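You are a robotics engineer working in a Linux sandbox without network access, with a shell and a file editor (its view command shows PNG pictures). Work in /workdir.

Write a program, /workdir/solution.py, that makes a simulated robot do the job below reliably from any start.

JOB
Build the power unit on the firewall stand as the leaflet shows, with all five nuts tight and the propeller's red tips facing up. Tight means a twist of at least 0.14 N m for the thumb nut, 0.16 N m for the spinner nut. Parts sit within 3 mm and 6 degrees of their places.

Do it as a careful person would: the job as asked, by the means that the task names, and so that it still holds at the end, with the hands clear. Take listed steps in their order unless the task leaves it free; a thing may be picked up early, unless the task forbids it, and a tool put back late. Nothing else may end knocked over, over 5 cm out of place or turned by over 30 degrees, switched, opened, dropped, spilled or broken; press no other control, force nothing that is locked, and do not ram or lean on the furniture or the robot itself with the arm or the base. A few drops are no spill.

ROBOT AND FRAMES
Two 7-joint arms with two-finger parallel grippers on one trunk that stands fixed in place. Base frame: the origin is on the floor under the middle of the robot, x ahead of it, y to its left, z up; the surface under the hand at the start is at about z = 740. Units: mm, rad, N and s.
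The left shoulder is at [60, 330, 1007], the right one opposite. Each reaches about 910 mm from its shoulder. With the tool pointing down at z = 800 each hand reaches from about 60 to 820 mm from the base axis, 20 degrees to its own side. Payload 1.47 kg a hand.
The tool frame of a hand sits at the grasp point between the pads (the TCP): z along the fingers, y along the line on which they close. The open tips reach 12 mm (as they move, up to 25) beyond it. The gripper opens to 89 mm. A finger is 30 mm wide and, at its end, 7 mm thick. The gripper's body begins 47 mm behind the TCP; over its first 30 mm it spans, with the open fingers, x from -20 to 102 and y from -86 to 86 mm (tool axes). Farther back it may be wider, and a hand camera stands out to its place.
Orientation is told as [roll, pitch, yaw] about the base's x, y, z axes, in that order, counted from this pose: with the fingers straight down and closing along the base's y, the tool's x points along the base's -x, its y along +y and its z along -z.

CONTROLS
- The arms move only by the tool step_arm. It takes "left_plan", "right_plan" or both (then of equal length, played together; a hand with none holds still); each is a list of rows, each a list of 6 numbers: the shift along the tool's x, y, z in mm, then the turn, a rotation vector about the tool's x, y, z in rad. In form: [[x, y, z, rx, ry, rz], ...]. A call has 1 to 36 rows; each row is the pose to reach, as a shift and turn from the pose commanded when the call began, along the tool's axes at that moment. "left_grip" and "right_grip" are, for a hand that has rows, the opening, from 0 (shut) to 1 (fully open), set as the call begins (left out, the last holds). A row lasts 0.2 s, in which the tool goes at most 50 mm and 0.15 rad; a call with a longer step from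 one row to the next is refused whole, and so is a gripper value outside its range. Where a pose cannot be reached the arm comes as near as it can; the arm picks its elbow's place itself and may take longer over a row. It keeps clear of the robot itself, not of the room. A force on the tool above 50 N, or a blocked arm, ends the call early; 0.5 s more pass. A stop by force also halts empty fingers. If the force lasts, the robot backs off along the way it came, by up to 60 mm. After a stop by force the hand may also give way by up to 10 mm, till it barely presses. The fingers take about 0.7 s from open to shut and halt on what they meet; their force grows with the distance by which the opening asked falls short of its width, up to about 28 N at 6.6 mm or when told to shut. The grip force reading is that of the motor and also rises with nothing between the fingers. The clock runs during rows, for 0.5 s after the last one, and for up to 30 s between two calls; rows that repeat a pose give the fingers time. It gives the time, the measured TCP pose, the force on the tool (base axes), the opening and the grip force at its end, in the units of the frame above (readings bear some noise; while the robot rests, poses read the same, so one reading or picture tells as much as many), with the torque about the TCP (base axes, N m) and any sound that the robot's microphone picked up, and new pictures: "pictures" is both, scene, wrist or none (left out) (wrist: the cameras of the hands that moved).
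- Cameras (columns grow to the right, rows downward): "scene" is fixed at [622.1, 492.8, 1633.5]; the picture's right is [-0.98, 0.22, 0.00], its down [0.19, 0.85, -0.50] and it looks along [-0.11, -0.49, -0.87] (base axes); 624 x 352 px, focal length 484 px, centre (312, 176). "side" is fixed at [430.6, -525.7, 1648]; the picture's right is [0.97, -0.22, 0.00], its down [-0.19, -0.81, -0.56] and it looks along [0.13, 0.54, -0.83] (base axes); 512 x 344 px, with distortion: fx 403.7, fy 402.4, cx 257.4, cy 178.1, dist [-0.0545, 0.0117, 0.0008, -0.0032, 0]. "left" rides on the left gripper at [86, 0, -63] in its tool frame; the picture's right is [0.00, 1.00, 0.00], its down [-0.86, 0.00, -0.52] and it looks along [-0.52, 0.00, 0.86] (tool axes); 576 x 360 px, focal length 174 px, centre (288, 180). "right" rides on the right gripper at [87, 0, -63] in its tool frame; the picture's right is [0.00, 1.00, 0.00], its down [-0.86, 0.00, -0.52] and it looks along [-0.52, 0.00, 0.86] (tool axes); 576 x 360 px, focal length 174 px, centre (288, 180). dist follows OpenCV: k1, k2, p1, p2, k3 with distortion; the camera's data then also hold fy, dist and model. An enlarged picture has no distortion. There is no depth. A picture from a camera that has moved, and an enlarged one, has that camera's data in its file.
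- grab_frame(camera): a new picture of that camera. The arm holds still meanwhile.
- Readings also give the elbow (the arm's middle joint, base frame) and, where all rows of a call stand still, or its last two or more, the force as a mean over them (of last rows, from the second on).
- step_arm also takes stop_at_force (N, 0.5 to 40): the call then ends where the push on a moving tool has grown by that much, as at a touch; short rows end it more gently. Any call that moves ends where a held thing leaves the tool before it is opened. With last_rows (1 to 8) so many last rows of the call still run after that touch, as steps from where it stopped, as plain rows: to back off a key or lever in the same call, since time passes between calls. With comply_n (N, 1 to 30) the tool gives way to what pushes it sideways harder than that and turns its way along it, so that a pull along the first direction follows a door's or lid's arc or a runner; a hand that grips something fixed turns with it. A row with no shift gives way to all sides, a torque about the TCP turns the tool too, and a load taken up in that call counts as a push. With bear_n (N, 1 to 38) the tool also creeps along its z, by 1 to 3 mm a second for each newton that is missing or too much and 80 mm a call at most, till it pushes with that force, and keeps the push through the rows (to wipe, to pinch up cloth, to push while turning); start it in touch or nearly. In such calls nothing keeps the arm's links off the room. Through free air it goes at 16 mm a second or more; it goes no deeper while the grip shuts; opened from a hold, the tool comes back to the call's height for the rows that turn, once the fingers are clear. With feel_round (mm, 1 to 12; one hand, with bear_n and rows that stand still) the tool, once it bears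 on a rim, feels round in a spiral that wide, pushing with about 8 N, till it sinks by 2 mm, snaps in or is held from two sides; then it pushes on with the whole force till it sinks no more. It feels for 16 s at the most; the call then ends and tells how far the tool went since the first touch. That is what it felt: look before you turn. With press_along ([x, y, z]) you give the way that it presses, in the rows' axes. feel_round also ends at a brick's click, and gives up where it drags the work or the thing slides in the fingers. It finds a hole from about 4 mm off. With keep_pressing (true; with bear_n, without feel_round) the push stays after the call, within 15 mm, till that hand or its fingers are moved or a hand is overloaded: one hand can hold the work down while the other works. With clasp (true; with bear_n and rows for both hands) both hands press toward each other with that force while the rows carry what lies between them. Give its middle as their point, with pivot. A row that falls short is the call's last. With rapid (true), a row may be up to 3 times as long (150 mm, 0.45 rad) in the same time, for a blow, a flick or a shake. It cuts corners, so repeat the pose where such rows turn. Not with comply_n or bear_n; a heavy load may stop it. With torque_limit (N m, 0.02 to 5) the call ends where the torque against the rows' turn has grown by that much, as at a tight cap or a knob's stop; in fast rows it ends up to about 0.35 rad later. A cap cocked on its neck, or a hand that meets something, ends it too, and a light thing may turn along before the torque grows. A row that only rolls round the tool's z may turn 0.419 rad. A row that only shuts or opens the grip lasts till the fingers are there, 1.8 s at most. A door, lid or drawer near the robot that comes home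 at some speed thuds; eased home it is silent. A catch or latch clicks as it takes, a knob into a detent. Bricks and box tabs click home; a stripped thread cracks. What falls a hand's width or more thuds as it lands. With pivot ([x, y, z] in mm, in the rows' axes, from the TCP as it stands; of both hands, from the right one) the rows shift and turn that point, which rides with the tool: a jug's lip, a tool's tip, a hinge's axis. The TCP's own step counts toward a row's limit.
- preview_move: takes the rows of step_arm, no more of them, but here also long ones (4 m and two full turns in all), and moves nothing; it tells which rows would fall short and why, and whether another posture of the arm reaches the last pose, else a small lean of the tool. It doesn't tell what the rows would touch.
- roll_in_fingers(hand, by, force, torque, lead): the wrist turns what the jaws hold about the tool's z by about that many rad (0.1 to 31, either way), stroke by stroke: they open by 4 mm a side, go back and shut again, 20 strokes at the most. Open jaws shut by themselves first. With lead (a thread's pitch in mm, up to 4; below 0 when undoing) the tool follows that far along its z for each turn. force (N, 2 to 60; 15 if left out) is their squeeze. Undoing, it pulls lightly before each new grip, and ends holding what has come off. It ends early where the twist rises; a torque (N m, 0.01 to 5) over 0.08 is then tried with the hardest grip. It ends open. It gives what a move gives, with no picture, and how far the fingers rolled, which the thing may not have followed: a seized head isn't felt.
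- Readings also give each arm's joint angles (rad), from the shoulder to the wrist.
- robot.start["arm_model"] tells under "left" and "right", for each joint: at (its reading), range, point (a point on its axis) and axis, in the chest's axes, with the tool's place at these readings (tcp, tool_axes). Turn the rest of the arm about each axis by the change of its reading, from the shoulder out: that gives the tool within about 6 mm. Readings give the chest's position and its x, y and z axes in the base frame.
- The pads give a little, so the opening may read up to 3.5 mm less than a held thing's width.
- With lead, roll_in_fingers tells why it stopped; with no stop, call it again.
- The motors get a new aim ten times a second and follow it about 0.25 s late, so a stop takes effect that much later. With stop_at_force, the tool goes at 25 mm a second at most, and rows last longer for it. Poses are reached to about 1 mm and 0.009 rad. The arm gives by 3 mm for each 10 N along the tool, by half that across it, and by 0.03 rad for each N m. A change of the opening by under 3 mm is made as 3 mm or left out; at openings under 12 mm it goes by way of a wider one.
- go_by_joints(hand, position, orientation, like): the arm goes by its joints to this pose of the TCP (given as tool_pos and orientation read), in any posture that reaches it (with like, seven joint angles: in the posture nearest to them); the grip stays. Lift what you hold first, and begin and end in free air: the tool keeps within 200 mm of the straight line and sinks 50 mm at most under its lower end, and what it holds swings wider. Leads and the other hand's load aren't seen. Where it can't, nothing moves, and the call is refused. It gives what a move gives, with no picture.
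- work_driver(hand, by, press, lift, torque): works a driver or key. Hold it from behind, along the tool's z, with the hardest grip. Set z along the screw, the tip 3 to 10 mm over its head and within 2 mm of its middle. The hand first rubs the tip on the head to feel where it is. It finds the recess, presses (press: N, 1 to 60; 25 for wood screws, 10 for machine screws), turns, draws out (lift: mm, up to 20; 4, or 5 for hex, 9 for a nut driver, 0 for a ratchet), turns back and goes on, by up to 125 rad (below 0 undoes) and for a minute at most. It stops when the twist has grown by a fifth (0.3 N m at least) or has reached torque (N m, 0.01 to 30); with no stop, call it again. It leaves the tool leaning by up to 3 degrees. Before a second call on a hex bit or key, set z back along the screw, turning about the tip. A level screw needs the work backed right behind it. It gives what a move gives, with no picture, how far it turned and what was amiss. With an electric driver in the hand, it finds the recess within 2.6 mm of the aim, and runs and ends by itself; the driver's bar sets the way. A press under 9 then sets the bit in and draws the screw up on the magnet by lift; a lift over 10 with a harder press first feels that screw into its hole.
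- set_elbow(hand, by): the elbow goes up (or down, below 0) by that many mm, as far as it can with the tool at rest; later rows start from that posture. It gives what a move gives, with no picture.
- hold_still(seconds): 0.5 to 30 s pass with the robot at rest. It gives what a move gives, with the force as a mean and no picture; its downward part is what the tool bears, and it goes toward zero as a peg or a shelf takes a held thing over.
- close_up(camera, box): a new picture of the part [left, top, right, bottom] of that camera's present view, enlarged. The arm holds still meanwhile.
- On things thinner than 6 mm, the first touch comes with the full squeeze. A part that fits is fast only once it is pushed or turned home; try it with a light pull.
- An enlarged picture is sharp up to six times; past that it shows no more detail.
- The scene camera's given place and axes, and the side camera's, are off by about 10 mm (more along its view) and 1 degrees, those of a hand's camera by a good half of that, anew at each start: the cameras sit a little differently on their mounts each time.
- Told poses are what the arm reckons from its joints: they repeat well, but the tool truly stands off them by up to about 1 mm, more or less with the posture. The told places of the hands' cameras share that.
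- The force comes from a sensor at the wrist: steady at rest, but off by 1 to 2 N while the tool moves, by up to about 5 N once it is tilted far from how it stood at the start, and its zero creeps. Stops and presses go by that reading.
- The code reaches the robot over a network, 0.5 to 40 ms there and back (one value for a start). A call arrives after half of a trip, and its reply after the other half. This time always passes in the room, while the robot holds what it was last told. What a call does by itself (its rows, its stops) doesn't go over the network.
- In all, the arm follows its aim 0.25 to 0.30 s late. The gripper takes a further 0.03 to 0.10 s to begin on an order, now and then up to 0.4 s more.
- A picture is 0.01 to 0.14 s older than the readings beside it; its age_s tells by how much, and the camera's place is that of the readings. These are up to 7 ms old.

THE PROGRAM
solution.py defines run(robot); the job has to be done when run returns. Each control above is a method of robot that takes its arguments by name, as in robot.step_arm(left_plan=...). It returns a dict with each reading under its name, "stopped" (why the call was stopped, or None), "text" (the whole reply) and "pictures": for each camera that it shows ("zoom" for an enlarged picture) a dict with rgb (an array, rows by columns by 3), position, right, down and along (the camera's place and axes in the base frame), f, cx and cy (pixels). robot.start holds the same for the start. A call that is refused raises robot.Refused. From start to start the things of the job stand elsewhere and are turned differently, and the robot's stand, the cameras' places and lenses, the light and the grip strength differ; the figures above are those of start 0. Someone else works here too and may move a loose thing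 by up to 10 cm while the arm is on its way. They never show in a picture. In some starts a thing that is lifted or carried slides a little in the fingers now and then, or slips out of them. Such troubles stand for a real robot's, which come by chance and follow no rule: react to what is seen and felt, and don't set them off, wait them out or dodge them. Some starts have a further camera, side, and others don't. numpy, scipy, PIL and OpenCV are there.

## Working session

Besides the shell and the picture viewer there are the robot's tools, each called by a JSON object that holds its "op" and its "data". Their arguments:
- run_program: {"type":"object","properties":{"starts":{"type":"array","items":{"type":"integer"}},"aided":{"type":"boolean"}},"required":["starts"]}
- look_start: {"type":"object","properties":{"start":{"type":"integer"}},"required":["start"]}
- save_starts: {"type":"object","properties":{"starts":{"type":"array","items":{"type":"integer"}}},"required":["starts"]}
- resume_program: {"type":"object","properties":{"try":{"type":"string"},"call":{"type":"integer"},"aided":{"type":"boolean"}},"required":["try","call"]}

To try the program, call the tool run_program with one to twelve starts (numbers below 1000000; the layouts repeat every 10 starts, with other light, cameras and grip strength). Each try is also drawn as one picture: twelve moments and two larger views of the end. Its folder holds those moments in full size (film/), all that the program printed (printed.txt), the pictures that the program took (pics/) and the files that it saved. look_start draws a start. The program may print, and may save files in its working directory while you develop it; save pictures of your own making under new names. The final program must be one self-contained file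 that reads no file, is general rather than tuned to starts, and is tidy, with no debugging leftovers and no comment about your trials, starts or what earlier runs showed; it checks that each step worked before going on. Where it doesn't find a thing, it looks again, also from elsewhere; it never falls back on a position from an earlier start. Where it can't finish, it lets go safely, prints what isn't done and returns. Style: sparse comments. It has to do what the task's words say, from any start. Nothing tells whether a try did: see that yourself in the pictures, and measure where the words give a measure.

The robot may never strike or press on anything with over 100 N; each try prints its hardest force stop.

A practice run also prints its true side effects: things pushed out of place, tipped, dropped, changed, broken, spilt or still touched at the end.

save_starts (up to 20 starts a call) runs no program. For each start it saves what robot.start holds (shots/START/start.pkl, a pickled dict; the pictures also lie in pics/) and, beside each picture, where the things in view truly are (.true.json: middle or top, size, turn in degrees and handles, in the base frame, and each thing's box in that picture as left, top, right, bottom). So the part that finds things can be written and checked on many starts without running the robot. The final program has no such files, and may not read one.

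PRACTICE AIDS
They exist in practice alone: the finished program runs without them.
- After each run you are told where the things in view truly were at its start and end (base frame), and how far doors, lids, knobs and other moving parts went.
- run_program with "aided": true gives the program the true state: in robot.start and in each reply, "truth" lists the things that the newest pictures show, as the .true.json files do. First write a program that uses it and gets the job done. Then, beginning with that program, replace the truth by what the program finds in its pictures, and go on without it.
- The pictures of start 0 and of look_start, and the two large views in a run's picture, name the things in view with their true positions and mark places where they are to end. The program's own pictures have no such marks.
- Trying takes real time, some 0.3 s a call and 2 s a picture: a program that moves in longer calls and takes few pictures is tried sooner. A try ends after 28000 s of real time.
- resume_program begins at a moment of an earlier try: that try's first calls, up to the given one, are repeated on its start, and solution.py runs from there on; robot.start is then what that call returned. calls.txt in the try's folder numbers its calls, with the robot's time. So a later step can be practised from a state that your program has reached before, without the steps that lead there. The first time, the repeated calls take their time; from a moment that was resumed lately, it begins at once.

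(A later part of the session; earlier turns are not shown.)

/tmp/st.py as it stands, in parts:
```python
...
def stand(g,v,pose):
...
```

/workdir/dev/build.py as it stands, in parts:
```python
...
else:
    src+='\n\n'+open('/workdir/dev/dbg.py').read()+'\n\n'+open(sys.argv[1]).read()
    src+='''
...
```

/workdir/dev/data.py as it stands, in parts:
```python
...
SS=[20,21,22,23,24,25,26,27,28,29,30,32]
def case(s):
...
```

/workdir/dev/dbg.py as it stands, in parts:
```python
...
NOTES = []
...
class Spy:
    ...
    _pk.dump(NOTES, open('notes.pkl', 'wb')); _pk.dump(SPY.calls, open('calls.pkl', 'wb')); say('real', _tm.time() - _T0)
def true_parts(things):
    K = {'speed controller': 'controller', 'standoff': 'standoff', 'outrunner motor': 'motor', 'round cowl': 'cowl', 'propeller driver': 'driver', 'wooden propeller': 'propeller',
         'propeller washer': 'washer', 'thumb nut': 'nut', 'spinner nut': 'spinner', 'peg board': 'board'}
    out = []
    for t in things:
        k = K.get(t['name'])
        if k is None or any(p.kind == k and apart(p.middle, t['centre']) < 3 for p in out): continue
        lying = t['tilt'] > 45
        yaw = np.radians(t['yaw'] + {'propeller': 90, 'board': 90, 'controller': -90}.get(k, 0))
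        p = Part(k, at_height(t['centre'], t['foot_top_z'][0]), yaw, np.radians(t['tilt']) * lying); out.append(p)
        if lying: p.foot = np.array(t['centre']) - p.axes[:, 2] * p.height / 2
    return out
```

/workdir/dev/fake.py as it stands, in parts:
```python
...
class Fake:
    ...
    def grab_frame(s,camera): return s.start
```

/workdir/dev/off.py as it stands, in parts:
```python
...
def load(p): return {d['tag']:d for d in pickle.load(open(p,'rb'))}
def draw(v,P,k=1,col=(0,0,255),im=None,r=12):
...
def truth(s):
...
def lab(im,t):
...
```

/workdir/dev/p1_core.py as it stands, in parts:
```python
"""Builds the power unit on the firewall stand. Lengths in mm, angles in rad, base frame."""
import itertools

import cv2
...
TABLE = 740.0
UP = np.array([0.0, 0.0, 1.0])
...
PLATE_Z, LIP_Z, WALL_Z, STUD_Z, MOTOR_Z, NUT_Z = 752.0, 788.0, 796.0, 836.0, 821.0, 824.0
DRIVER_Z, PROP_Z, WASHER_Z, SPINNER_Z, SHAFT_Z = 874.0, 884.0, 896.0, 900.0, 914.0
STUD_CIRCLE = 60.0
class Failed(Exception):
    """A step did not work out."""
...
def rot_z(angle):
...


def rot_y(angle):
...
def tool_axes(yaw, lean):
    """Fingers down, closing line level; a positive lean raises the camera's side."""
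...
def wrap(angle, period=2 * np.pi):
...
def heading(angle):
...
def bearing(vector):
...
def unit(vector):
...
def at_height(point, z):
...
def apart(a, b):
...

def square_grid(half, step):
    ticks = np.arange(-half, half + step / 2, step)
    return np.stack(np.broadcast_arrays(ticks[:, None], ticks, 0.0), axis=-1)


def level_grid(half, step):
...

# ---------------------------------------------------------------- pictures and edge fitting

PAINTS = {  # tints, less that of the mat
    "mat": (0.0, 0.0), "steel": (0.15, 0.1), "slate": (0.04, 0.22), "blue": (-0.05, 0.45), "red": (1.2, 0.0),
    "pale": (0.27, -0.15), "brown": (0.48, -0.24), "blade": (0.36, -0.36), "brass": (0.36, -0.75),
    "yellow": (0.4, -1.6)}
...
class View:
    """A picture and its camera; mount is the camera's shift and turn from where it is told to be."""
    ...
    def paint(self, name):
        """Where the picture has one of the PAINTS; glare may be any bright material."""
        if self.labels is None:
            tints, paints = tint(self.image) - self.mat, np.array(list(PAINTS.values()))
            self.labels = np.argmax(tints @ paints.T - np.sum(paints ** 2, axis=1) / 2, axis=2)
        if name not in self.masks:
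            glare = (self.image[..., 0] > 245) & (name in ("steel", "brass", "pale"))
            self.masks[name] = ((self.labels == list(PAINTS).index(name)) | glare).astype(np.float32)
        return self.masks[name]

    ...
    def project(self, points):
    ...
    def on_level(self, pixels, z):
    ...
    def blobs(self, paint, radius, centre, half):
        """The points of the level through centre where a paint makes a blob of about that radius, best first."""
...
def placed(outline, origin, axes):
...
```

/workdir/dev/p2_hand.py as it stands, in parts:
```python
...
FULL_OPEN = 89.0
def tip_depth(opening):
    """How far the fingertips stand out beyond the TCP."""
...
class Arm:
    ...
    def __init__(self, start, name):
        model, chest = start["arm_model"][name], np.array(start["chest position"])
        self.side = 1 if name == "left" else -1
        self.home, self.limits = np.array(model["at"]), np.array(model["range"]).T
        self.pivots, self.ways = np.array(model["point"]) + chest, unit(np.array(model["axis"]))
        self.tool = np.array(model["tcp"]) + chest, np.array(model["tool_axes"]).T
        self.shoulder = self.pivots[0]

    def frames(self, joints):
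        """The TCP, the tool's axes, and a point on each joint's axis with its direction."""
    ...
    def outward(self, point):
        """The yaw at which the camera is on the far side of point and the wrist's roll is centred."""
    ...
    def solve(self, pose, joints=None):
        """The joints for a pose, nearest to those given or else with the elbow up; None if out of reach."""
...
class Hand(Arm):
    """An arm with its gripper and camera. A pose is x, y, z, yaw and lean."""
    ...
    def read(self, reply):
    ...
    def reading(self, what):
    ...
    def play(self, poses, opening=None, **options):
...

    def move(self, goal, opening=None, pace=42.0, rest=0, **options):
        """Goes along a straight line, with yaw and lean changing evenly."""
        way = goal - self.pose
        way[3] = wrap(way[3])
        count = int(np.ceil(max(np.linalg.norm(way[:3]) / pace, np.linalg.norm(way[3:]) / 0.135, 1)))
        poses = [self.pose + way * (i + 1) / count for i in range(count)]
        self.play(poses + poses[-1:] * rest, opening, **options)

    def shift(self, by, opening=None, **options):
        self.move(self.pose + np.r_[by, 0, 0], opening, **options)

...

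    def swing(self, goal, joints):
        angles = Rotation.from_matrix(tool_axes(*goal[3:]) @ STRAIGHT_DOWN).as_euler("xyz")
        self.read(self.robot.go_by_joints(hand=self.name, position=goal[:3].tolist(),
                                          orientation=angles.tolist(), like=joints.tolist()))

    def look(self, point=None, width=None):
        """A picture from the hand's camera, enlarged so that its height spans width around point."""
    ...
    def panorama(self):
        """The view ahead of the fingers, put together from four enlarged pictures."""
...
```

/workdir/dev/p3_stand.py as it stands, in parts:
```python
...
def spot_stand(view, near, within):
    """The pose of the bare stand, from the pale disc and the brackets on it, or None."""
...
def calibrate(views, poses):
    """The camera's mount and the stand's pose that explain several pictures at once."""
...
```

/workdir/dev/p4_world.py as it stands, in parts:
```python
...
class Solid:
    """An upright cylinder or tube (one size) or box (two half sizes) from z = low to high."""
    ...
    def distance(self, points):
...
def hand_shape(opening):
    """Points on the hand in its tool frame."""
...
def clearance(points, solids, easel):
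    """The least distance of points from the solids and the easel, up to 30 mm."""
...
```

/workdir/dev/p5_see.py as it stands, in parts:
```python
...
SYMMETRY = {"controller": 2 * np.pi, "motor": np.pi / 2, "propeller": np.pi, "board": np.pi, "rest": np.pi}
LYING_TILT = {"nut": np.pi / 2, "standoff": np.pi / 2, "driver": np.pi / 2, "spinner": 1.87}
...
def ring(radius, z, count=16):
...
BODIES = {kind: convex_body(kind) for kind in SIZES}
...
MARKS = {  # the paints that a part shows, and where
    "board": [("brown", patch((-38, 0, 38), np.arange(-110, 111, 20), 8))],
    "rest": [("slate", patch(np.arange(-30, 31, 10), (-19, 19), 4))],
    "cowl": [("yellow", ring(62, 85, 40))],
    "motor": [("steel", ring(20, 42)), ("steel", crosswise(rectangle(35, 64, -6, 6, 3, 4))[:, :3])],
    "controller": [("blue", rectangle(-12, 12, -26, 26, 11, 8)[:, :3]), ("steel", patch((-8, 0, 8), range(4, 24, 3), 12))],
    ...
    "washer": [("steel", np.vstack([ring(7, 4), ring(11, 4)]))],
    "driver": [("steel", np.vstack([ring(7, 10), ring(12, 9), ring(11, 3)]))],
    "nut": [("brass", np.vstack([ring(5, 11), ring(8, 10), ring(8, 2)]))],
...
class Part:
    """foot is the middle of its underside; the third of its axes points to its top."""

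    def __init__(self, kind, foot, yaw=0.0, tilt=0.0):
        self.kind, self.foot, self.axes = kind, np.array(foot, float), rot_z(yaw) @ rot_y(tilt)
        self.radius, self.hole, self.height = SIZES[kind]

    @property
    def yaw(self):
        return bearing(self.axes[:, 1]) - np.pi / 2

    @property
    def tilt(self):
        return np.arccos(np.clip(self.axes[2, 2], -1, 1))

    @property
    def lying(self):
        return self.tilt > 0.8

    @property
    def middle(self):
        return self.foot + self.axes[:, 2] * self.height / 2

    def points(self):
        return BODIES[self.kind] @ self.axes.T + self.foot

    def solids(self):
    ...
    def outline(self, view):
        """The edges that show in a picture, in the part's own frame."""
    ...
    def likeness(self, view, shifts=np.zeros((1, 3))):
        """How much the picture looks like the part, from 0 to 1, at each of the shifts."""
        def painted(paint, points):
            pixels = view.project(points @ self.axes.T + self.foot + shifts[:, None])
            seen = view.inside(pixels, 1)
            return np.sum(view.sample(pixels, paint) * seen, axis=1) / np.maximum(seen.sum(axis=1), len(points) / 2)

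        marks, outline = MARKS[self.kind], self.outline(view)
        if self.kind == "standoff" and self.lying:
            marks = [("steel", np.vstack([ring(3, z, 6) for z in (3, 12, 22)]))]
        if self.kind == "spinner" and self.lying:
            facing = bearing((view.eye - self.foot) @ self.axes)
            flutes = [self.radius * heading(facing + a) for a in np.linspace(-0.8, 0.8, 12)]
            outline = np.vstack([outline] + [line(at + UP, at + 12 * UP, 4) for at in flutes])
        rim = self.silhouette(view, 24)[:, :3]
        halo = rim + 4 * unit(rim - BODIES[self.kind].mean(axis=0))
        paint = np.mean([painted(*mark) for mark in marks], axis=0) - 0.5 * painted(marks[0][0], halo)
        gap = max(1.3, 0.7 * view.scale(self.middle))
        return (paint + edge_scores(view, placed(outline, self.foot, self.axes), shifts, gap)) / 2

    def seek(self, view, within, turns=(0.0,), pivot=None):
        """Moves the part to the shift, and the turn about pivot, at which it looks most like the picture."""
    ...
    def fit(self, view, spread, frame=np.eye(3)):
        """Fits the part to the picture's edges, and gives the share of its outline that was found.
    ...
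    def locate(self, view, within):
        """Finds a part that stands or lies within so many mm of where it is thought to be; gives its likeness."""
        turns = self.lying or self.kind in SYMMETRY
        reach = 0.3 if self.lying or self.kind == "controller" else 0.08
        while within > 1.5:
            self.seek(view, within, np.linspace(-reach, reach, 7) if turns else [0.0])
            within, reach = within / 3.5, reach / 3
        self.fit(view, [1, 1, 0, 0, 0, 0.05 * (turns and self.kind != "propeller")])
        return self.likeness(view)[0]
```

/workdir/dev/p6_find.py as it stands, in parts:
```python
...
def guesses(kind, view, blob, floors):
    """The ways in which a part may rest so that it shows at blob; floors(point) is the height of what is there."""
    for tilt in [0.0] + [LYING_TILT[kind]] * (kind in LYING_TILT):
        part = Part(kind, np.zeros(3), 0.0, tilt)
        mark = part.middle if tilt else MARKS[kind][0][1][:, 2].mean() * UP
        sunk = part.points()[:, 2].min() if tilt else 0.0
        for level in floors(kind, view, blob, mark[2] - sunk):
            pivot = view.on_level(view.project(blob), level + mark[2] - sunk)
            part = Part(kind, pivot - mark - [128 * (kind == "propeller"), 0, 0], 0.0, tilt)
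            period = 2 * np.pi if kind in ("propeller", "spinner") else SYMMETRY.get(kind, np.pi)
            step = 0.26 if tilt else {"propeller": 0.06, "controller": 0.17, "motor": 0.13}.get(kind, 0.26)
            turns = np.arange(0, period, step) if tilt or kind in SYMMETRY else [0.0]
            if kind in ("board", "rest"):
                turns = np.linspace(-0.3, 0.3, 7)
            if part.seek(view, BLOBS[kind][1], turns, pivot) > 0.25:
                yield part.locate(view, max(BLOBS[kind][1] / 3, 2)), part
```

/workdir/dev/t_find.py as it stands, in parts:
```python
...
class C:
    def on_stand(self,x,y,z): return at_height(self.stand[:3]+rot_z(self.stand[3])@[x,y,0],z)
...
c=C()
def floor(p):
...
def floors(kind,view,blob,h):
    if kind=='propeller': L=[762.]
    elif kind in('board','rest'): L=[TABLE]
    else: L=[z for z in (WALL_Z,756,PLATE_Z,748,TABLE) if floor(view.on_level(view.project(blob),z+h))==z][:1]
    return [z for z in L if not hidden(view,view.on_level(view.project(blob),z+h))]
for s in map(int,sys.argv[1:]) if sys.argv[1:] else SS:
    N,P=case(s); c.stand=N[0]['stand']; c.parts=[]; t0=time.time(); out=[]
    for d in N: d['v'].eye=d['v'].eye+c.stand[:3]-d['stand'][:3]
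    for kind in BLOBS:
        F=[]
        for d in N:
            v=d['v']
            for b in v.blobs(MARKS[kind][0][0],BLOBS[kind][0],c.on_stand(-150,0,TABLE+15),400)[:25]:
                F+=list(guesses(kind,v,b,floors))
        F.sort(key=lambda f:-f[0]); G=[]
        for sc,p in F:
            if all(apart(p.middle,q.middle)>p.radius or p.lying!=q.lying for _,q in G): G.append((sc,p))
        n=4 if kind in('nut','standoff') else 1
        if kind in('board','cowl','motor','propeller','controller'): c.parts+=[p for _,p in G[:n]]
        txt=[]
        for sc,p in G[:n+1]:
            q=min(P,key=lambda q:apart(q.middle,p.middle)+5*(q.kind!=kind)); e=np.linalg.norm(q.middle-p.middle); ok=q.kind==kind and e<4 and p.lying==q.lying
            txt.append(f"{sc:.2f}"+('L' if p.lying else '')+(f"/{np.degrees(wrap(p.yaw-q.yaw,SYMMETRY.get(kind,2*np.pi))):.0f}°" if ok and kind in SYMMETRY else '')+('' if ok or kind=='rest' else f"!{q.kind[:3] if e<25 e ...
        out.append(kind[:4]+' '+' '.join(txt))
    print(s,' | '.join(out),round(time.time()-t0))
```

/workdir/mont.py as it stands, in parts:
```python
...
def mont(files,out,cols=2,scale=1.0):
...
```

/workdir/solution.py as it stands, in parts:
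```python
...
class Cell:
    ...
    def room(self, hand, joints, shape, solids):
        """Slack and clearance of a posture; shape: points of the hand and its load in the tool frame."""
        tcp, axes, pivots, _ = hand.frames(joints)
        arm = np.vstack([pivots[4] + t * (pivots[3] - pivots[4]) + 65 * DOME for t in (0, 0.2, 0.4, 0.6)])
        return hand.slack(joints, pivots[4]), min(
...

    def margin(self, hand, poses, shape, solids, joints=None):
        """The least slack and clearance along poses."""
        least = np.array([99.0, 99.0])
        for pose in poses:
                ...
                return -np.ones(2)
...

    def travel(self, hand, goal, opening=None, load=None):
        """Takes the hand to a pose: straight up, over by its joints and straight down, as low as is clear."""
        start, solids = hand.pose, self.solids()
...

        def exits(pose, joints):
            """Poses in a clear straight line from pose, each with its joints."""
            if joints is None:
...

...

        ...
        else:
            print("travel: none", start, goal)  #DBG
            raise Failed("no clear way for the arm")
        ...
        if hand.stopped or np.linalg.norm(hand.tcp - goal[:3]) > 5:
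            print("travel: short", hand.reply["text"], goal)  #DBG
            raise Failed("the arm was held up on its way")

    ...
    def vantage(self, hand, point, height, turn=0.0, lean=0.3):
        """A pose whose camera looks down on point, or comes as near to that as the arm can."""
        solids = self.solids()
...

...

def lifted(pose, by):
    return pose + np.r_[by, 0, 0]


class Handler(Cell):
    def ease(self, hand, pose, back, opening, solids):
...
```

```bash
cd /workdir/dev; sed -i 's/for tilt in \[0.0\] + \[LYING_TILT\[kind\]\] \* (kind in LYING_TILT):/for tilt in sorted({0.0, LYING_TILT.get(kind, 0.0)}):/' p6_find.py
cat > tf.sh <<'E'
export OMP_NUM_THREADS=1 OPENBLAS_NUM_THREADS=1
python3 t_find.py 20 21 22 23 24 25 > /tmp/a.txt 2>&1 & python3 t_find.py 26 27 28 29 30 32 >/tmp/b.txt 2>&1; wait; cat /tmp/a.txt /tmp/b.txt
E
bash tf.sh
```

```text
20 boar 0.87/0° | cowl  | moto 0.72/-0° 0.37!122 | prop 0.79/0° | rest 0.72 0.31 | cont 0.89/-1° | nut 0.96 0.92 0.91 0.83L!nut6 0.83L!nut5 | driv 0.79 0.78L!con15 | wash 0.70!dri5 0.64!spi14 | spin 0.80!con15 0.78L | stan 0.97 0.97 0.93 0.93 0.78!con16 11
21 boar 0.86/0° 0.52!53 | cowl  | moto 0.72/1° 0.41!135 | prop 0.90/-0° | rest 0.68 0.36 | cont 0.88/0° 0.64!26 | nut 0.93 0.93 0.90 0.84L!nut4 0.75L!nut4 | driv 0.86 0.76L!con16 | wash 0.81!dri5 0.63!spi17 | spin 0.83!con18 0.74!dri14 | stan 0.94 0.93 0.91 0.90 0.82!con22 11
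22 boar 0.85/-0° | cowl  | moto 0.74/0° 0.41!79 | prop 0.87/-1° | rest 0.66 0.36 | cont 0.83/-1° | nut 0.95 0.93 0.87 0.79L!nut4 0.79L | driv 0.82 0.79L!con17 | wash 0.78!dri4 0.74!spi20 | spin 0.76L!spi10 0.75!spi9 | stan 0.96 0.94 0.94 0.90 0.75!con22 11
23 boar 0.83/0° | cowl  | moto 0.71/-0° 0.39!115 | prop 0.82/-0° 0.50!pro15 | rest 0.72 0.39 | cont 0.84/-1° | nut 0.92 0.92 0.91 0.83 0.83L!nut5 | driv 0.79 0.71L!spi3 | wash 0.75!dri7 0.72!spi11 | spin 0.84!con19 0.72!133 | stan 0.94 0.93 0.91 0.88 0.79L!spi10 11
24 boar 0.83!boa7 0.58!27 | cowl  | moto 0.72/2° 0.50!156 | prop 0.88!pro5 | rest 0.61 0.36 | cont 0.88/-0° | nut 0.93 0.91 0.90 0.82L!nut7 0.78L!nut4 | driv 0.81!dri9 0.74L!spi11 | wash 0.81!dri13 0.74!26 | spin 0.82!con18 0.76L!spi11 | stan 0.93!sta9 0.92 0.91 0.90!sta6 0.78L!69 11
25 boar 0.85/-0° | cowl  | moto 0.67/-0° 0.41!90 | prop 0.86/-1° | rest 0.61 0.32 | cont 0.86/-0° | nut 0.92 0.92 0.91 0.84L!nut5 0.82L!nut6 | driv 0.82L!con15 0.77 | wash 0.72!dri6 0.68!spi15 | spin 0.76!con17 0.72!97 | stan 0.94 0.94 0.90 0.83 0.81L!68 12
26 boar 0.84/0° 0.46!84 | cowl  | moto 0.71/0° 0.36!126 | prop 0.80/-0° | rest 0.67 0.37 | cont 0.85/0° | nut 0.94 0.92 0.89 0.82L!nut5 0.81L!nut4 | driv 0.76L!con13 0.65L!130 | wash 0.57!spi15 0.52!71 | spin 0.79!con15 0.73L!con11 | stan 0.94 0.93 0.93 0.93 0.75!con23 12
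27 boar 0.82/0° | cowl  | moto 0.73/0° 0.36!39 | prop 0.82/-1° 0.55!pro12 | rest 0.73 0.35 | cont 0.89/-1° | nut 0.94 0.92 0.89 0.82L!nut6 0.81L | driv 0.78L!con12 0.74L!spi5 | wash 0.71!spi14 0.64!dri4 | spin 0.84!con17 0.78L!con8 | stan 0.94 0.94 0.80 0.78L!spi14 0.75!con15 11
28 boar 0.84/0° | cowl  | moto 0.71/0° 0.39!87 | prop 0.82/-1° 0.48!pro13 | rest 0.66 0.39 | cont 0.85/0° | nut 0.96 0.92 0.91 0.91 0.81L!nut5 | driv 0.76L!con16 0.70L!spi6 | wash 0.74!dri5 0.68!spi15 | spin 0.78!con20 0.76L!con13 | stan 0.95 0.93 0.90 0.77L!sta22 0.75!con18 11
29 boar 0.84/0° | cowl  | moto 0.76/0° 0.41!126 | prop 0.85/-1° 0.55!pro14 | rest 0.72 0.31 | cont 0.88/-1° 0.45!con24 | nut 0.94 0.91 0.87 0.78L!nut4 0.77L!nut5 | driv 0.81 0.75L!con13 | wash 0.76!dri5 0.61!spi13 | spin 0.85!con17 0.76L!con13 | stan 0.93 0.93 0.93 0.92 0.80L!sta20 10
30 boar 0.86/0° 0.46!49 | cowl  | moto 0.75/-0° 0.38!128 | prop 0.80/0° | rest 0.70 0.36 | cont 0.89/0° | nut 0.95 0.92 0.92 0.83L!nut6 0.80L!nut5 | driv 0.84 0.79L!con15 | wash 0.74!dri4 0.63!spi15 | spin 0.80!con16 0.77!dri14 | stan 0.96 0.95 0.94 0.93 0.81!con16 13
32 boar 0.88/-0° | cowl  | moto 0.76/-0° 0.42!79 | prop 0.88/-1° | rest 0.65 0.36 | cont 0.84/-1° | nut 0.95 0.93 0.87 0.81L 0.79L!nut5 | driv 0.83 0.76L!con16 | wash 0.78!dri4 0.72!spi21 | spin 0.78!con19 0.76!dri14 | stan 0.95 0.94 0.94 0.91 0.77L!nut3 11
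```

```bash
cd /workdir/dev; python3 - <<'E'
s=open('p5_see.py').read()
s=s.replace('- 0.5 * painted(marks[0][0], halo)','- 0.8 * painted(marks[0][0], halo)')
s=s.replace('''        self.fit(view, [1, 1, 0, 0, 0, 0.05 * (turns and self.kind != "propeller")])
        return self.likeness(view)[0]''','''        share = self.fit(view, [1, 1, 0, 0, 0, 0.05 * (turns and self.kind != "propeller")])
        return (2 * self.likeness(view)[0] + share) / 3''')
open('p5_see.py','w').write(s)
s=open('t_find.py').read()
s=s.replace("if floor(view.on_level(view.project(blob),z+h))==z]","if abs(floor(view.on_level(view.project(blob),z+h))-z)<1]").replace("c.on_stand(-150,0,TABLE+15)","c.on_stand(-150,0,TABLE+MARKS[kind][0][1][:,2].mean())")
s=s[:s.index('for s in map')]+'''
for s in map(int,sys.argv[1:]) if sys.argv[1:] else SS:
    N,P=case(s); c.stand=N[0]['stand']; c.parts=[]; t0=time.time(); out=[]; ALL=[]
    for d in N: d['v'].eye=d['v'].eye+c.stand[:3]-d['stand'][:3]
    for kinds in (['board'],['cowl','motor','propeller','controller'],['nut','driver','washer','spinner','standoff']):
        F=[]
        for kind in kinds:
          for d in N:
            v=d['v']
            for b in v.blobs(MARKS[kind][0][0],BLOBS[kind][0],c.on_stand(-150,0,TABLE+MARKS[kind][0][1][:,2].mean()),400)[:25]:
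                F+=[(sc,p,v) for sc,p in guesses(kind,v,b,floors)]
        F.sort(key=lambda f:-f[0]); ALL+=F
        for sc,p,v in F:
            if sum(q.kind==p.kind for q in c.parts)<(4 if p.kind in('nut','standoff') else 1) and (len(kinds)<5 or clearance(p.middle[None],[x for q in c.parts if q.kind!='board' for x in q.solids()],c.stand)>4): c.parts.append(p); p.score=sc; p.view=v
    ims=[]
    for p in c.parts:
        q=min(P,key=lambda q:apart(q.middle,p.middle)+5*(q.kind!=p.kind)); e=np.linalg.norm(q.middle-p.middle); ok=q.kind==p.kind and e<3.5 and p.lying==q.lying
        riv=[(sc,r) for sc,r,_ in ALL if apart(r.middle,p.middle)<15 and (r.kind!=p.kind or r.lying!=p.lying or (p.kind=='spinner' and abs(wrap(r.yaw-p.yaw))>.5))][:1]
        out.append(f"{p.kind[:2]}{p.score*100:.0f}"+('L' if p.lying else '')+('' if ok else f"!{q.kind[:3]}{e:.0f}")+''.join(f"({r.kind[:2]}{sc*100:.0f}{'L'*int(r.lying)})" for sc,r in riv if sc>p.score-.12))
        if not ok or p.lying:
            im=draw(p.view,placed(p.outline(p.view),p.foot,p.axes),3); ims.append(lab(cv2.getRectSubPix(im,(240,240),tuple(map(float,3*p.view.project(p.middle)))),f'{s} '+out[-1]))
    pickle.dump(ims,open(f'/tmp/f{s}.pkl','wb'))
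    left=[(sc,r) for sc,r,_ in sorted(ALL,key=lambda f:-f[0]) if r.kind not in('board',) and all(apart(r.middle,q.middle)>q.radius+22 for q in P if q.kind!='board')][:2]
    print(s,' '.join(out),'| false',[f'{r.kind[:2]}{sc*100:.0f}'+'L'*int(r.lying)+str(np.round(r.middle-c.stand[:3])) for sc,r in left],round(time.time()-t0))
'''
open('t_find.py','w').write(s)
open('tf.sh','a').write('''python3 -c "
from data import *
mont([i for s in SS for i in pickle.load(open(f'/tmp/f{s}.pkl','rb'))][:32],'/tmp/m.png',8)"
''')
E
bash tf.sh
```

```text
20 bo91 co89 pr84 co76 mo75 wa95 nu94 nu94 st93 nu93 st90 st89 st89 dr83 sp79L(st72L) nu72L | false ['st65L[ 102. -160.  747.]', 'st63L[-434. -355.  747.]'] 9
21 bo89 pr90 co88 mo75 st95 nu94 wa94 nu93 st92 st92 st92 nu91 dr90 nu89 sp72!was17(wa94) | false ['st66L[  92. -145.  747.]', 'sp60[-171. -363.  759.]'] 9
22 bo89 pr88 co85 mo77 co61 wa95 nu93 st92 nu92 st91 nu91 st91 st89 dr86 nu82L sp71!was17(wa95) | false ['st64L[-166.    2.  755.]', 'st61L[  93. -141.  747.]'] 11
23 bo86 pr85 co80 co75(sp70) mo73 nu93 nu93 wa92 nu91 st90 st88 nu88 st87 dr83 st83 sp70!was17(wa92) | false ['sp63[-172. -361.  759.]', 'st57L[-170. -359.  747.]'] 10
24 bo86 pr87!pro5 co81(dr72L) mo70 co68 wa97!was4 nu95!nut6 st94 st93 nu93 nu92!nut5 st91!sta9 nu91 st89!sta6 dr87!dri9 sp74!was17(wa97) | false ['st70L[-154.  -32.  755.]', 'st70L[-36.  52. 803.]'] 11
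25 bo90 co90 pr87 co77 mo68 nu94 wa94 nu93 nu93 st91 st91 st88 st84 dr83 nu83 sp76!was17(wa94) | false ['st69L[ -54. -123.  747.]', 'st65L[ -59. -125.  747.]'] 11
26 bo85 co86 pr81 mo75 nu95 nu93 nu92 wa91 nu90 st89 st89 st85 st80 sp74!dri14(dr68) dr51L!spi11(st71L) | false ['st65L[ 34. -66. 803.]', 'sp60[-171. -364.  759.]'] 10
27 bo87 co91 pr84 mo75 co56 nu95 nu94 wa93 st92 nu92 st91 st90 st81 dr76(sp72) nu75L sp72!dri14(dr76) | false ['st62L[  49. -211.  747.]', 'dr61L[ 46.  45. 810.]'] 9
28 bo88 co86 pr85 co77 mo72 nu94 wa93 nu93 nu93 nu92 st90 st89 st87 st86 sp72!was17(wa93) dr68(wa65) | false ['st67L[ -39. -135.  747.]', 'st63L[-171. -357.  747.]'] 11
29 bo84 co88 pr87 co81 mo77 nu94 nu93 wa91 nu90 nu90 st86 st85 st84 dr83 st83 sp74!was17(wa91) | false ['sp61[-172. -361.  759.]', 'st61L[-125. -351.  747.]'] 10
30 bo90 co89 pr81 mo78 co76 st96 st95 wa94 nu94 st93 nu93 nu93 st90 dr87 sp76L nu70L | false ['sp61[-171. -362.  759.]', 'st57L[-171. -358.  747.]'] 10
32 bo90 pr89 co88 mo79 co63 st96 nu94 nu94 st93 wa93 st93 st93 nu91 dr88 nu80L sp74!was18(wa93) | false ['st64L[  15. -136.  747.]', 'sp63[-172. -363.  759.]'] 9
```

View /tmp/m.png

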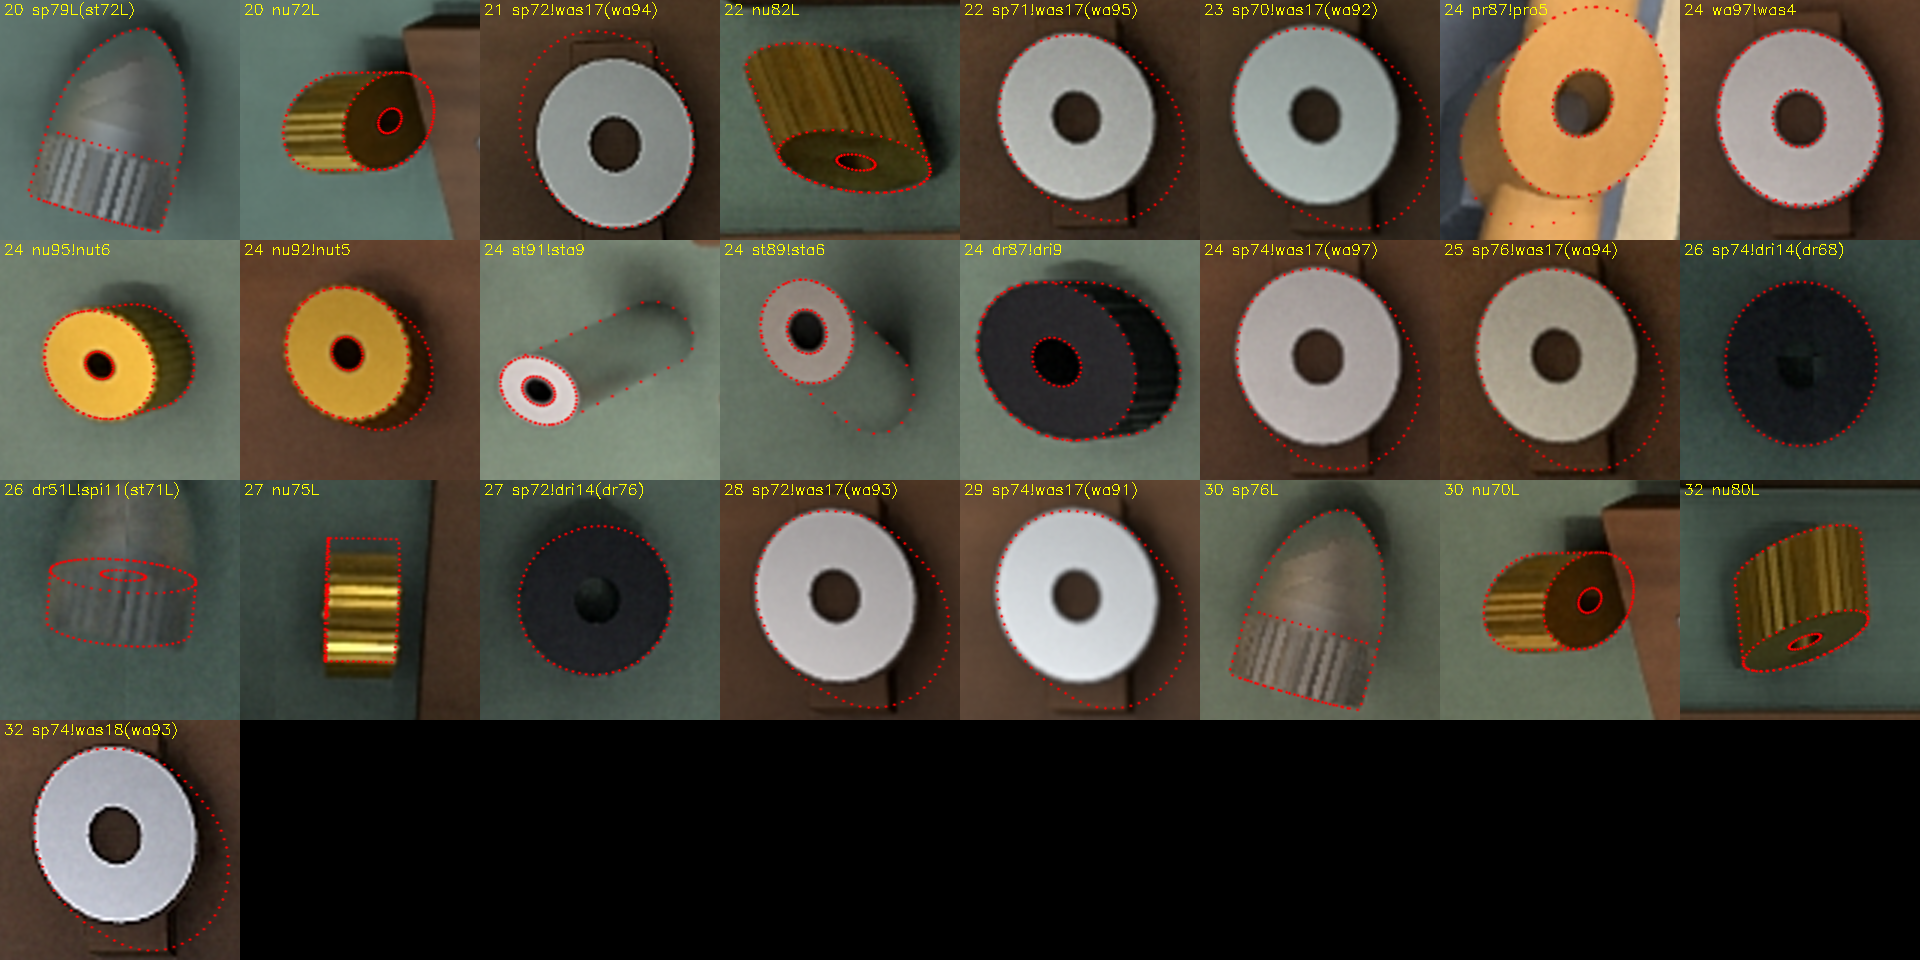

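```bash
cd /workdir/dev; python3 - <<'E'
s=open('p1_core.py').read()
s=s.replace('"steel": (0.15, 0.1)','"grey": (0.15, 0.1)')
s=s.replace('''        """Where the picture has one of the PAINTS; glare may be any bright material."""''','''        """Where the picture has one of the PAINTS, or steel, a light grey. Glare may be any bright material."""''')
s=s.replace('''            glare = (self.image[..., 0] > 245) & (name in ("steel", "brass", "pale"))
            self.masks[name] = ((self.labels == list(PAINTS).index(name)) | glare).astype(np.float32)
''','''            if name == "steel":
                mask = (self.labels == list(PAINTS).index("grey")) & (self.image[..., 1] > 42)
            else:
                mask = self.labels == list(PAINTS).index(name)
            glare = (self.image[..., 0] > 245) & (name in ("steel", "brass", "pale"))
            self.masks[name] = (mask | glare).astype(np.float32)
''')
open('p1_core.py','w').write(s)
s=open('p5_see.py').read()
s=s.replace('"motor": [("steel", ring(20, 42)), ("steel",','"motor": [("grey", ring(20, 42)), ("grey",').replace('"driver": [("steel"','"driver": [("grey"')
open('p5_see.py','w').write(s)
s=open('t_find.py').read()
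s=s.replace("clearance(p.middle[None],[x","clearance(np.linspace(p.foot,p.middle,5),[x").replace("c.stand)>4)","c.stand)>3)").replace("F.sort(key=lambda f:-f[0])","F=[(sc-.1*(p.kind!='nut' and p.lying!=(p.kind=='spinner')),p,v) for sc,p,v in F]; F.sort(key=lambda f:-f[0])").replace("e<3.5","e<3.5+8*(s==24)").replace("if not ok or p.lying:","if not ok or p.kind=='spinner' or p.kind=='cowl' and s<24:").replace("im=draw(p.view,placed(p.outline(p.view),p.foot,p.axes),3); ims.append(lab(cv2.getRectSubPix(im,(240,240),tuple(map(float,3*p.view.project(p.middle))))","k=.6 if p.kind=='cowl' else 3; im=draw(p.view,placed(p.outline(p.view),p.foot,p.axes),k); ims.append(lab(cv2.getRectSubPix(im,(240,240),tuple(map(float,k*p.view.project(p.middle))))")
open('t_find.py','w').write(s)
E
bash tf.sh | sed 's/ nu[89][0-9]\b//g; s/ st[89][0-9]\b//g'
```

```text
20 bo91 co89 pr84 co76 mo75 wa95 dr83 sp79L nu72L | false ['st53[  28. -130.  753.]', 'st45[-186. -363.  753.]'] 8
21 bo89 pr90 co88 mo75 wa94 dr90 sp69L(st63) | false ['st54[  13. -139.  753.]', 'st46[-185. -359.  753.]'] 7
22 bo89 pr88 co85 mo77 co61 wa95 dr86 nu82L sp69L | false ['st50[  12. -141.  753.]', 'st44[-187. -362.  753.]'] 8
23 bo86 pr85 co80 co75 mo73 wa92 dr83 sp56L(st62) | false ['st46[-186. -362.  753.]', 'sp45L[  -6. -139.  753.]'] 10
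24 bo86 pr87 co81 mo70 co68 wa97 dr87 sp73L(sp68L) | false ['nu64L[-61. -34. 806.]', 'nu60L[-47. -23. 806.]'] 12
25 bo90 co90 pr87 co77 mo68 wa94 dr83 sp63L(st61) | false ['dr48L[-66. 115. 754.]', 'st46[-186. -365.  753.]'] 11
26 bo85 co86 pr81 mo75 wa91 dr68 sp68L(st61L) | false ['st46[-185. -363.  753.]', 'st40[-117.  325.  753.]'] 8
27 bo87 co91 pr84 mo75 co56 wa93 dr76 nu75L sp69L(st65) st49L!sta17(bo87) | false ['dr51L[ 46.  45. 810.]', 'st46[ -25. -184.  753.]'] 8
28 bo88 co86 pr85 co77 mo72 wa93 sp70L(st62) dr68 | false ['st47[-186. -358.  753.]', 'sp47L[ -36. -144.  753.]'] 8
29 bo84 co88 pr87 co81 mo77 wa91 dr83 sp71L(st66L) | false ['sp49L[  -0. -140.  753.]', 'st47[-186. -362.  753.]'] 11
30 bo90 co89 pr81 mo78 co76 wa94 dr87 sp76L nu70L | false ['dr51L[ 45.  45. 810.]', 'dr45L[-66. 112. 754.]'] 12
32 bo90 pr89 co88 mo79 co63 wa93 dr88 nu80L sp70L(dr66) | false ['st52[-186. -362.  753.]', 'wa45[  14. -142.  742.]'] 10
```

View /tmp/m.png

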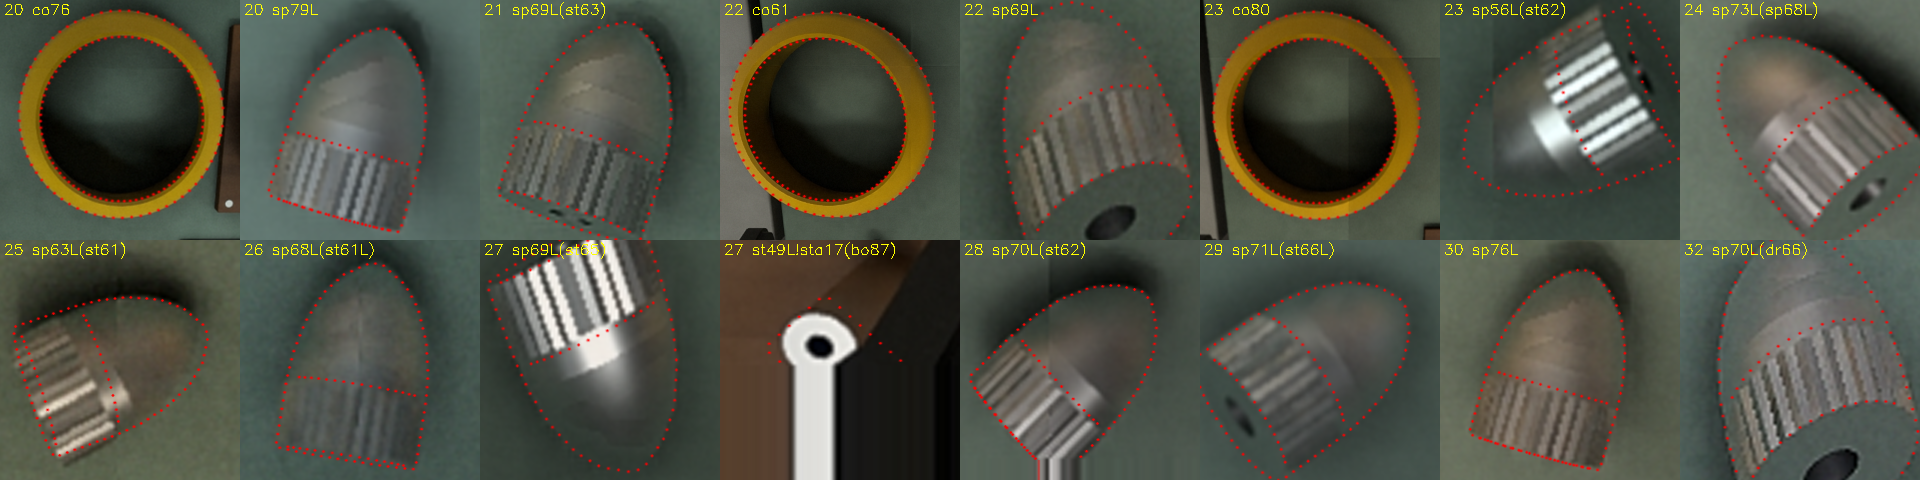

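```bash
cd /workdir/dev; rm p6_find.py; python3 - <<'E'
s=open('p1_core.py').read()
s=s.replace('glare = (self.image[..., 0] > 245)','glare = (self.image[..., 1] > 238)')
open('p1_core.py','w').write(s)
s=open('p2_hand.py').read()
s=s.replace('''        self.shoulder = self.pivots[0]
''','''        self.shoulder = self.pivots[0]
        self.parking = self.shoulder + [330, 60 * self.side, 20]
''')
a=s.index('    def move(self'); b=s.index('    def shift(')
s=s[:a]+'''    def move(self, goal, opening=None, pace=42.0, **options):
        """Goes along a straight line, pace mm a row, with yaw and lean changing evenly."""
        way = goal - self.pose
        way[3] = wrap(way[3])
        count = int(np.ceil(max(np.linalg.norm(way[:3]) / pace, np.linalg.norm(way[3:]) / 0.135, 1)))
        poses = [self.pose + way * (i + 1) / count for i in range(count)]
        for first in range(0, count, 35):
            rows = poses[first:first + 35]
            self.play(rows + rows[-1:], opening, **options)
            if self.stopped:
                break

'''+s[b:]
s=s.replace('''    def swing(self''','''    def twist(self, point, readings=1):
        """The torque on the tool about the upright line through point."""
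        values = []
        for count in range(readings):
            if count:
                self.read(self.robot.hold_still(seconds=0.5))
            values.append(self.torque[2] + np.cross(self.tcp - point, self.force)[2] / 1000)
        return np.mean(values)

    def swing(self''')
open('p2_hand.py','w').write(s)
s=open('p5_see.py').read()
s=s.replace('''    def points(self):
        return BODIES''','''    @property
    def top(self):
        return self.points()[:, 2].max() if self.lying else self.foot[2] + self.height

    @property
    def frame(self):
        """How wide a picture of it has to be."""
        return {"controller": 85, "motor": 170, "cowl": 200, "propeller": 75, "spinner": 65}.get(self.kind, 55)

    def points(self):
        return BODIES''')
s=s.replace('''        return (2 * self.likeness(view)[0] + share) / 3''','''        score = (2 * self.likeness(view)[0] + share) / 3
        if view.size[0] < 1000: note("locate", view, kind=self.kind, foot=self.foot, axes=self.axes, share=score, pts=placed(self.outline(view), self.foot, self.axes))  #DBG
        return score''')
open('p5_see.py','w').write(s)
E
cat > p6_cell.py <<'E'


# ---------------------------------------------------------------- the work place

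DOME = np.array([np.cos(e) * heading(a) - np.sin(e) * UP for e in (0, 0.6, 1.2) for a in np.arange(10) * 0.628])
FITTINGS = [  # boxes in the stand's frame: x, y, half sizes and top
    (0, 0, 85, 85, PLATE_Z), (0, 21.75, 17.5, 9.75, WALL_Z + 5), (0, -21.75, 17.5, 9.75, WALL_Z + 5),
    (-175, -410, 18, 77, 802), (-80, -410, 22, 48, 788), (-180, -540, 60, 65, 790), (40, -413, 47, 23, 748),
    (40, -420, 6, 52, 770), (40, -427, 6, 45, 800), (40, -434, 6, 38, 852)]


class Cell:
    """The hands, what stands around them and the ways between it."""

    def __init__(self, robot):
        self.robot = robot
        self.hands = [Hand(robot, "right"), Hand(robot, "left")]
        self.stand = None
        self.parts, self.holders, self.built = [], [], []

    def other(self, hand):
        return self.hands[hand is self.hands[0]]

    def on_stand(self, x, y, z):
        return at_height(self.stand[:3] + rot_z(self.stand[3]) @ [x, y, 0], z)

    def from_stand(self, points):
        return (points - self.stand[:3]) @ rot_z(self.stand[3])

    def stud(self, index, z):
        return self.on_stand(*STUD_CIRCLE * heading(np.pi / 4 + index * np.pi / 2)[:2], z)

    def solids(self, but=None):
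        fixed = [Solid(self.stand, (3000, 3000), 0, TABLE), Solid(self.stand, 72, 0, WALL_Z),
                 Solid(self.stand, 81, LIP_Z - 6, LIP_Z)]
        fixed += [Solid(self.stud(i, 0), 2.5, 0, STUD_Z) for i in range(4)]
        fixed += [Solid(self.on_stand(x, y, 0), half, 0, top, self.stand[3]) for x, y, *half, top in FITTINGS]
        things = self.parts + self.holders + self.built
        return fixed + [solid for thing in things if thing is not but for solid in thing.solids()]

    def room(self, hand, joints, shape, solids):
        """Slack and clearance of a posture; shape: points of the hand and its load in the tool frame."""
        tcp, axes, pivots, _ = hand.frames(joints)
        arm = np.vstack([pivots[4] + t * (pivots[3] - pivots[4]) + 65 * DOME for t in (0, 0.2, 0.4, 0.6)])
        solids = solids + [Solid(self.other(hand).parking, 110, 1000, 1400)]
        return hand.slack(joints, pivots[4]), min(
            clearance(shape @ axes.T + tcp, solids, self.stand), clearance(arm, solids, self.stand))

    def margin(self, hand, poses, shape, solids):
        """The least slack and clearance along poses."""
        least, joints = np.array([99.0, 99.0]), None
        for pose in poses:
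            before, joints = joints, hand.solve(pose, joints)
            if joints is None or (before is not None and np.abs(joints - before).max() > 0.7):
                return -np.ones(2)
            least = np.minimum(least, self.room(hand, joints, shape, solids))
            if least.min() < 0:
                break
        return least

    def travel(self, hand, goal, opening=None, load=None):
        """Takes the hand to a pose: straight up, over by its joints and straight down, as low as is clear."""
        start, solids = hand.pose, self.solids()
        shape = hand_shape(hand.opening if opening is None else max(opening, hand.opening))
        shape = shape if load is None else np.vstack([shape, load])

        def exits(pose, joints):
            """Poses in a clear straight line from pose, each with its joints."""
            if joints is None:
                return []
            inward = heading(bearing(hand.shoulder - pose[:3]))
            least = min(self.room(hand, joints, shape, solids)[1], 12) - 2
            found = [(pose, joints)]
            for way in (UP, UP + 0.4 * inward, UP + 1.2 * inward):
                last = joints
                for length in range(15, 250, 15):
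                    out = lifted(pose, length * way)
                    last = hand.solve(out, last)
                    if last is None or out[2] > 1080 or self.room(hand, last, shape, solids)[1] < least:
                        break
                    if length % 45 == 0 or length == 15:
                        found.append((out, last))
            return [(out, last) for out, last in found if self.room(hand, last, shape, solids)[1] > 20]

        def is_clear(first, last):
            count = int(np.abs(last - first).max() / 0.05) + 2
            order = np.linspace(0, 1, count)[np.argsort(np.arange(count) % 5)]
            return all(self.room(hand, first + t * (last - first), shape, solids)[1] > 20 for t in order)

        def detour(pair):
            (first, _), (last, _) = pair
            return first[2] + last[2] + apart(first, start) + apart(last, goal)

        pairs = sorted(itertools.product(exits(start, hand.joints), exits(goal, hand.solve(goal))), key=detour)
        for (first, joints), (last, like) in pairs:
            if is_clear(joints, like):
                break
        else:
            say("travel: none", start, goal, len(pairs))  #DBG
            raise Failed("there is no clear way for the arm")
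        if first is not start:
            hand.move(first)
        if first is start or not hand.stopped:
            hand.swing(last, like)
        if not hand.stopped:
            hand.move(goal, opening)
        if hand.stopped or np.linalg.norm(hand.tcp - goal[:3]) > 5:
            say("travel: short", hand.stopped, hand.pose, goal)  #DBG
            raise Failed("the part slipped" if load is not None and hand.opening < 3 else "the arm was held up")

    def park(self, hand):
        if np.linalg.norm(hand.tcp - hand.parking) > 10:
            self.travel(hand, np.r_[hand.parking, hand.outward(hand.parking), 0])

    def use(self, hand):
        """Clears the other hand away, and shifts all places to where this one reckons the stand to be."""
        self.park(self.other(hand))
        if hand.stand is not None:
            for thing in self.parts + self.holders + self.built:
                thing.foot = thing.foot + hand.stand[:3] - self.stand[:3]
            self.stand = hand.stand

    def vantage(self, hand, point, height, turn=0.0, lean=0.3):
        """A pose whose camera looks down on point, or comes as near to that as the arm can."""
        solids = self.solids()
        inward = heading(bearing(hand.shoulder - point))
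        for back in range(0, 320, 15):
            eye = point + height * UP + back * inward
            yaw = hand.outward(eye) + turn
            for tilt in (lean, lean / 2, 0):
                pose = np.r_[eye - tool_axes(yaw, tilt) @ hand.lens_place, yaw, tilt]
                slack, clear = self.margin(hand, [pose], hand_shape(FULL_OPEN), solids)
                if slack > 10 and clear > 22:
                    return pose
        raise Failed("there is no place to look from")


# ---------------------------------------------------------------- looking round

BLOBS = {  # the radius of the blob that a part's first paint makes, and how far off its centre may be
    "board": (45, 80), "rest": (25, 24), "cowl": (70, 30), "motor": (28, 20), "propeller": (8, 4),
    "controller": (14, 20), "nut": (10, 5), "driver": (14, 7), "washer": (13, 5), "spinner": (13, 7),
    "standoff": (7, 4)}
LOOKOUTS = [[(20, 170), (-120, 275), (-250, 120)], [(50, 50), (-10, 290), (-140, 60), (-280, 250)]]
ON_REST = TABLE + 22


class Looker(Cell):
    def find_stand(self):
        pictures = self.robot.start["pictures"]
        for camera in ("right", "left", "scene") * 2:
            picture = pictures.pop(camera, None) or self.robot.grab_frame(camera=camera)["pictures"][camera]
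            pose = spot_stand(View(picture, np.zeros(6)), [680, 0], 280)
            if pose is not None:
                self.stand = pose * [1, 1, 0, 1]
                return
        raise Failed("the stand was not found")

    def learn_camera(self, hand):
        """Looks at the stand from several sides, to find both its place and how the camera sits."""
        self.use(hand)
        views, poses, centre = [], [], self.on_stand(0, 0, WALL_Z)
        for extra in (0, 30):
            for turn, lean, height in ((2.1, 0.0, 220), (1.1, 0.1, 200), (0.0, 0.1, 290), (0.0, 0.6, 190),
                                       (-1.1, 0.1, 200), (-2.1, 0.0, 220)):
                self.travel(hand, self.vantage(hand, centre, height + extra, -turn * hand.side, lean), FULL_OPEN)
                view = hand.look(centre, 200)
                pose = spot_stand(view, centre, 40)
                if pose is not None:
                    views.append(view)
                    poses.append(pose)
            if len(views) >= 5:
                hand.mount, hand.stand, share = calibrate(views, poses)
                say("calib", hand.name, len(views), hand.stand, share)  #DBG
                if share > 0.6:
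                    self.stand = hand.stand
                    return
        raise Failed("the stand could not be measured")

    def floor(self, point):
        """The height of what a small part at point would rest on."""
        x, y, _ = self.from_stand(point)
        if max(abs(x), abs(y)) < 85:
            return WALL_Z if np.hypot(x, y) < 72 else PLATE_Z
        under = [solid for holder in self.holders if holder.kind == "board" for solid in holder.solids()[:2]]
        return max([TABLE] + [s.high for s in under if s.distance(at_height(point, TABLE + 4)[None])[0] < 0])

    def guesses(self, kind, view, blob, solids):
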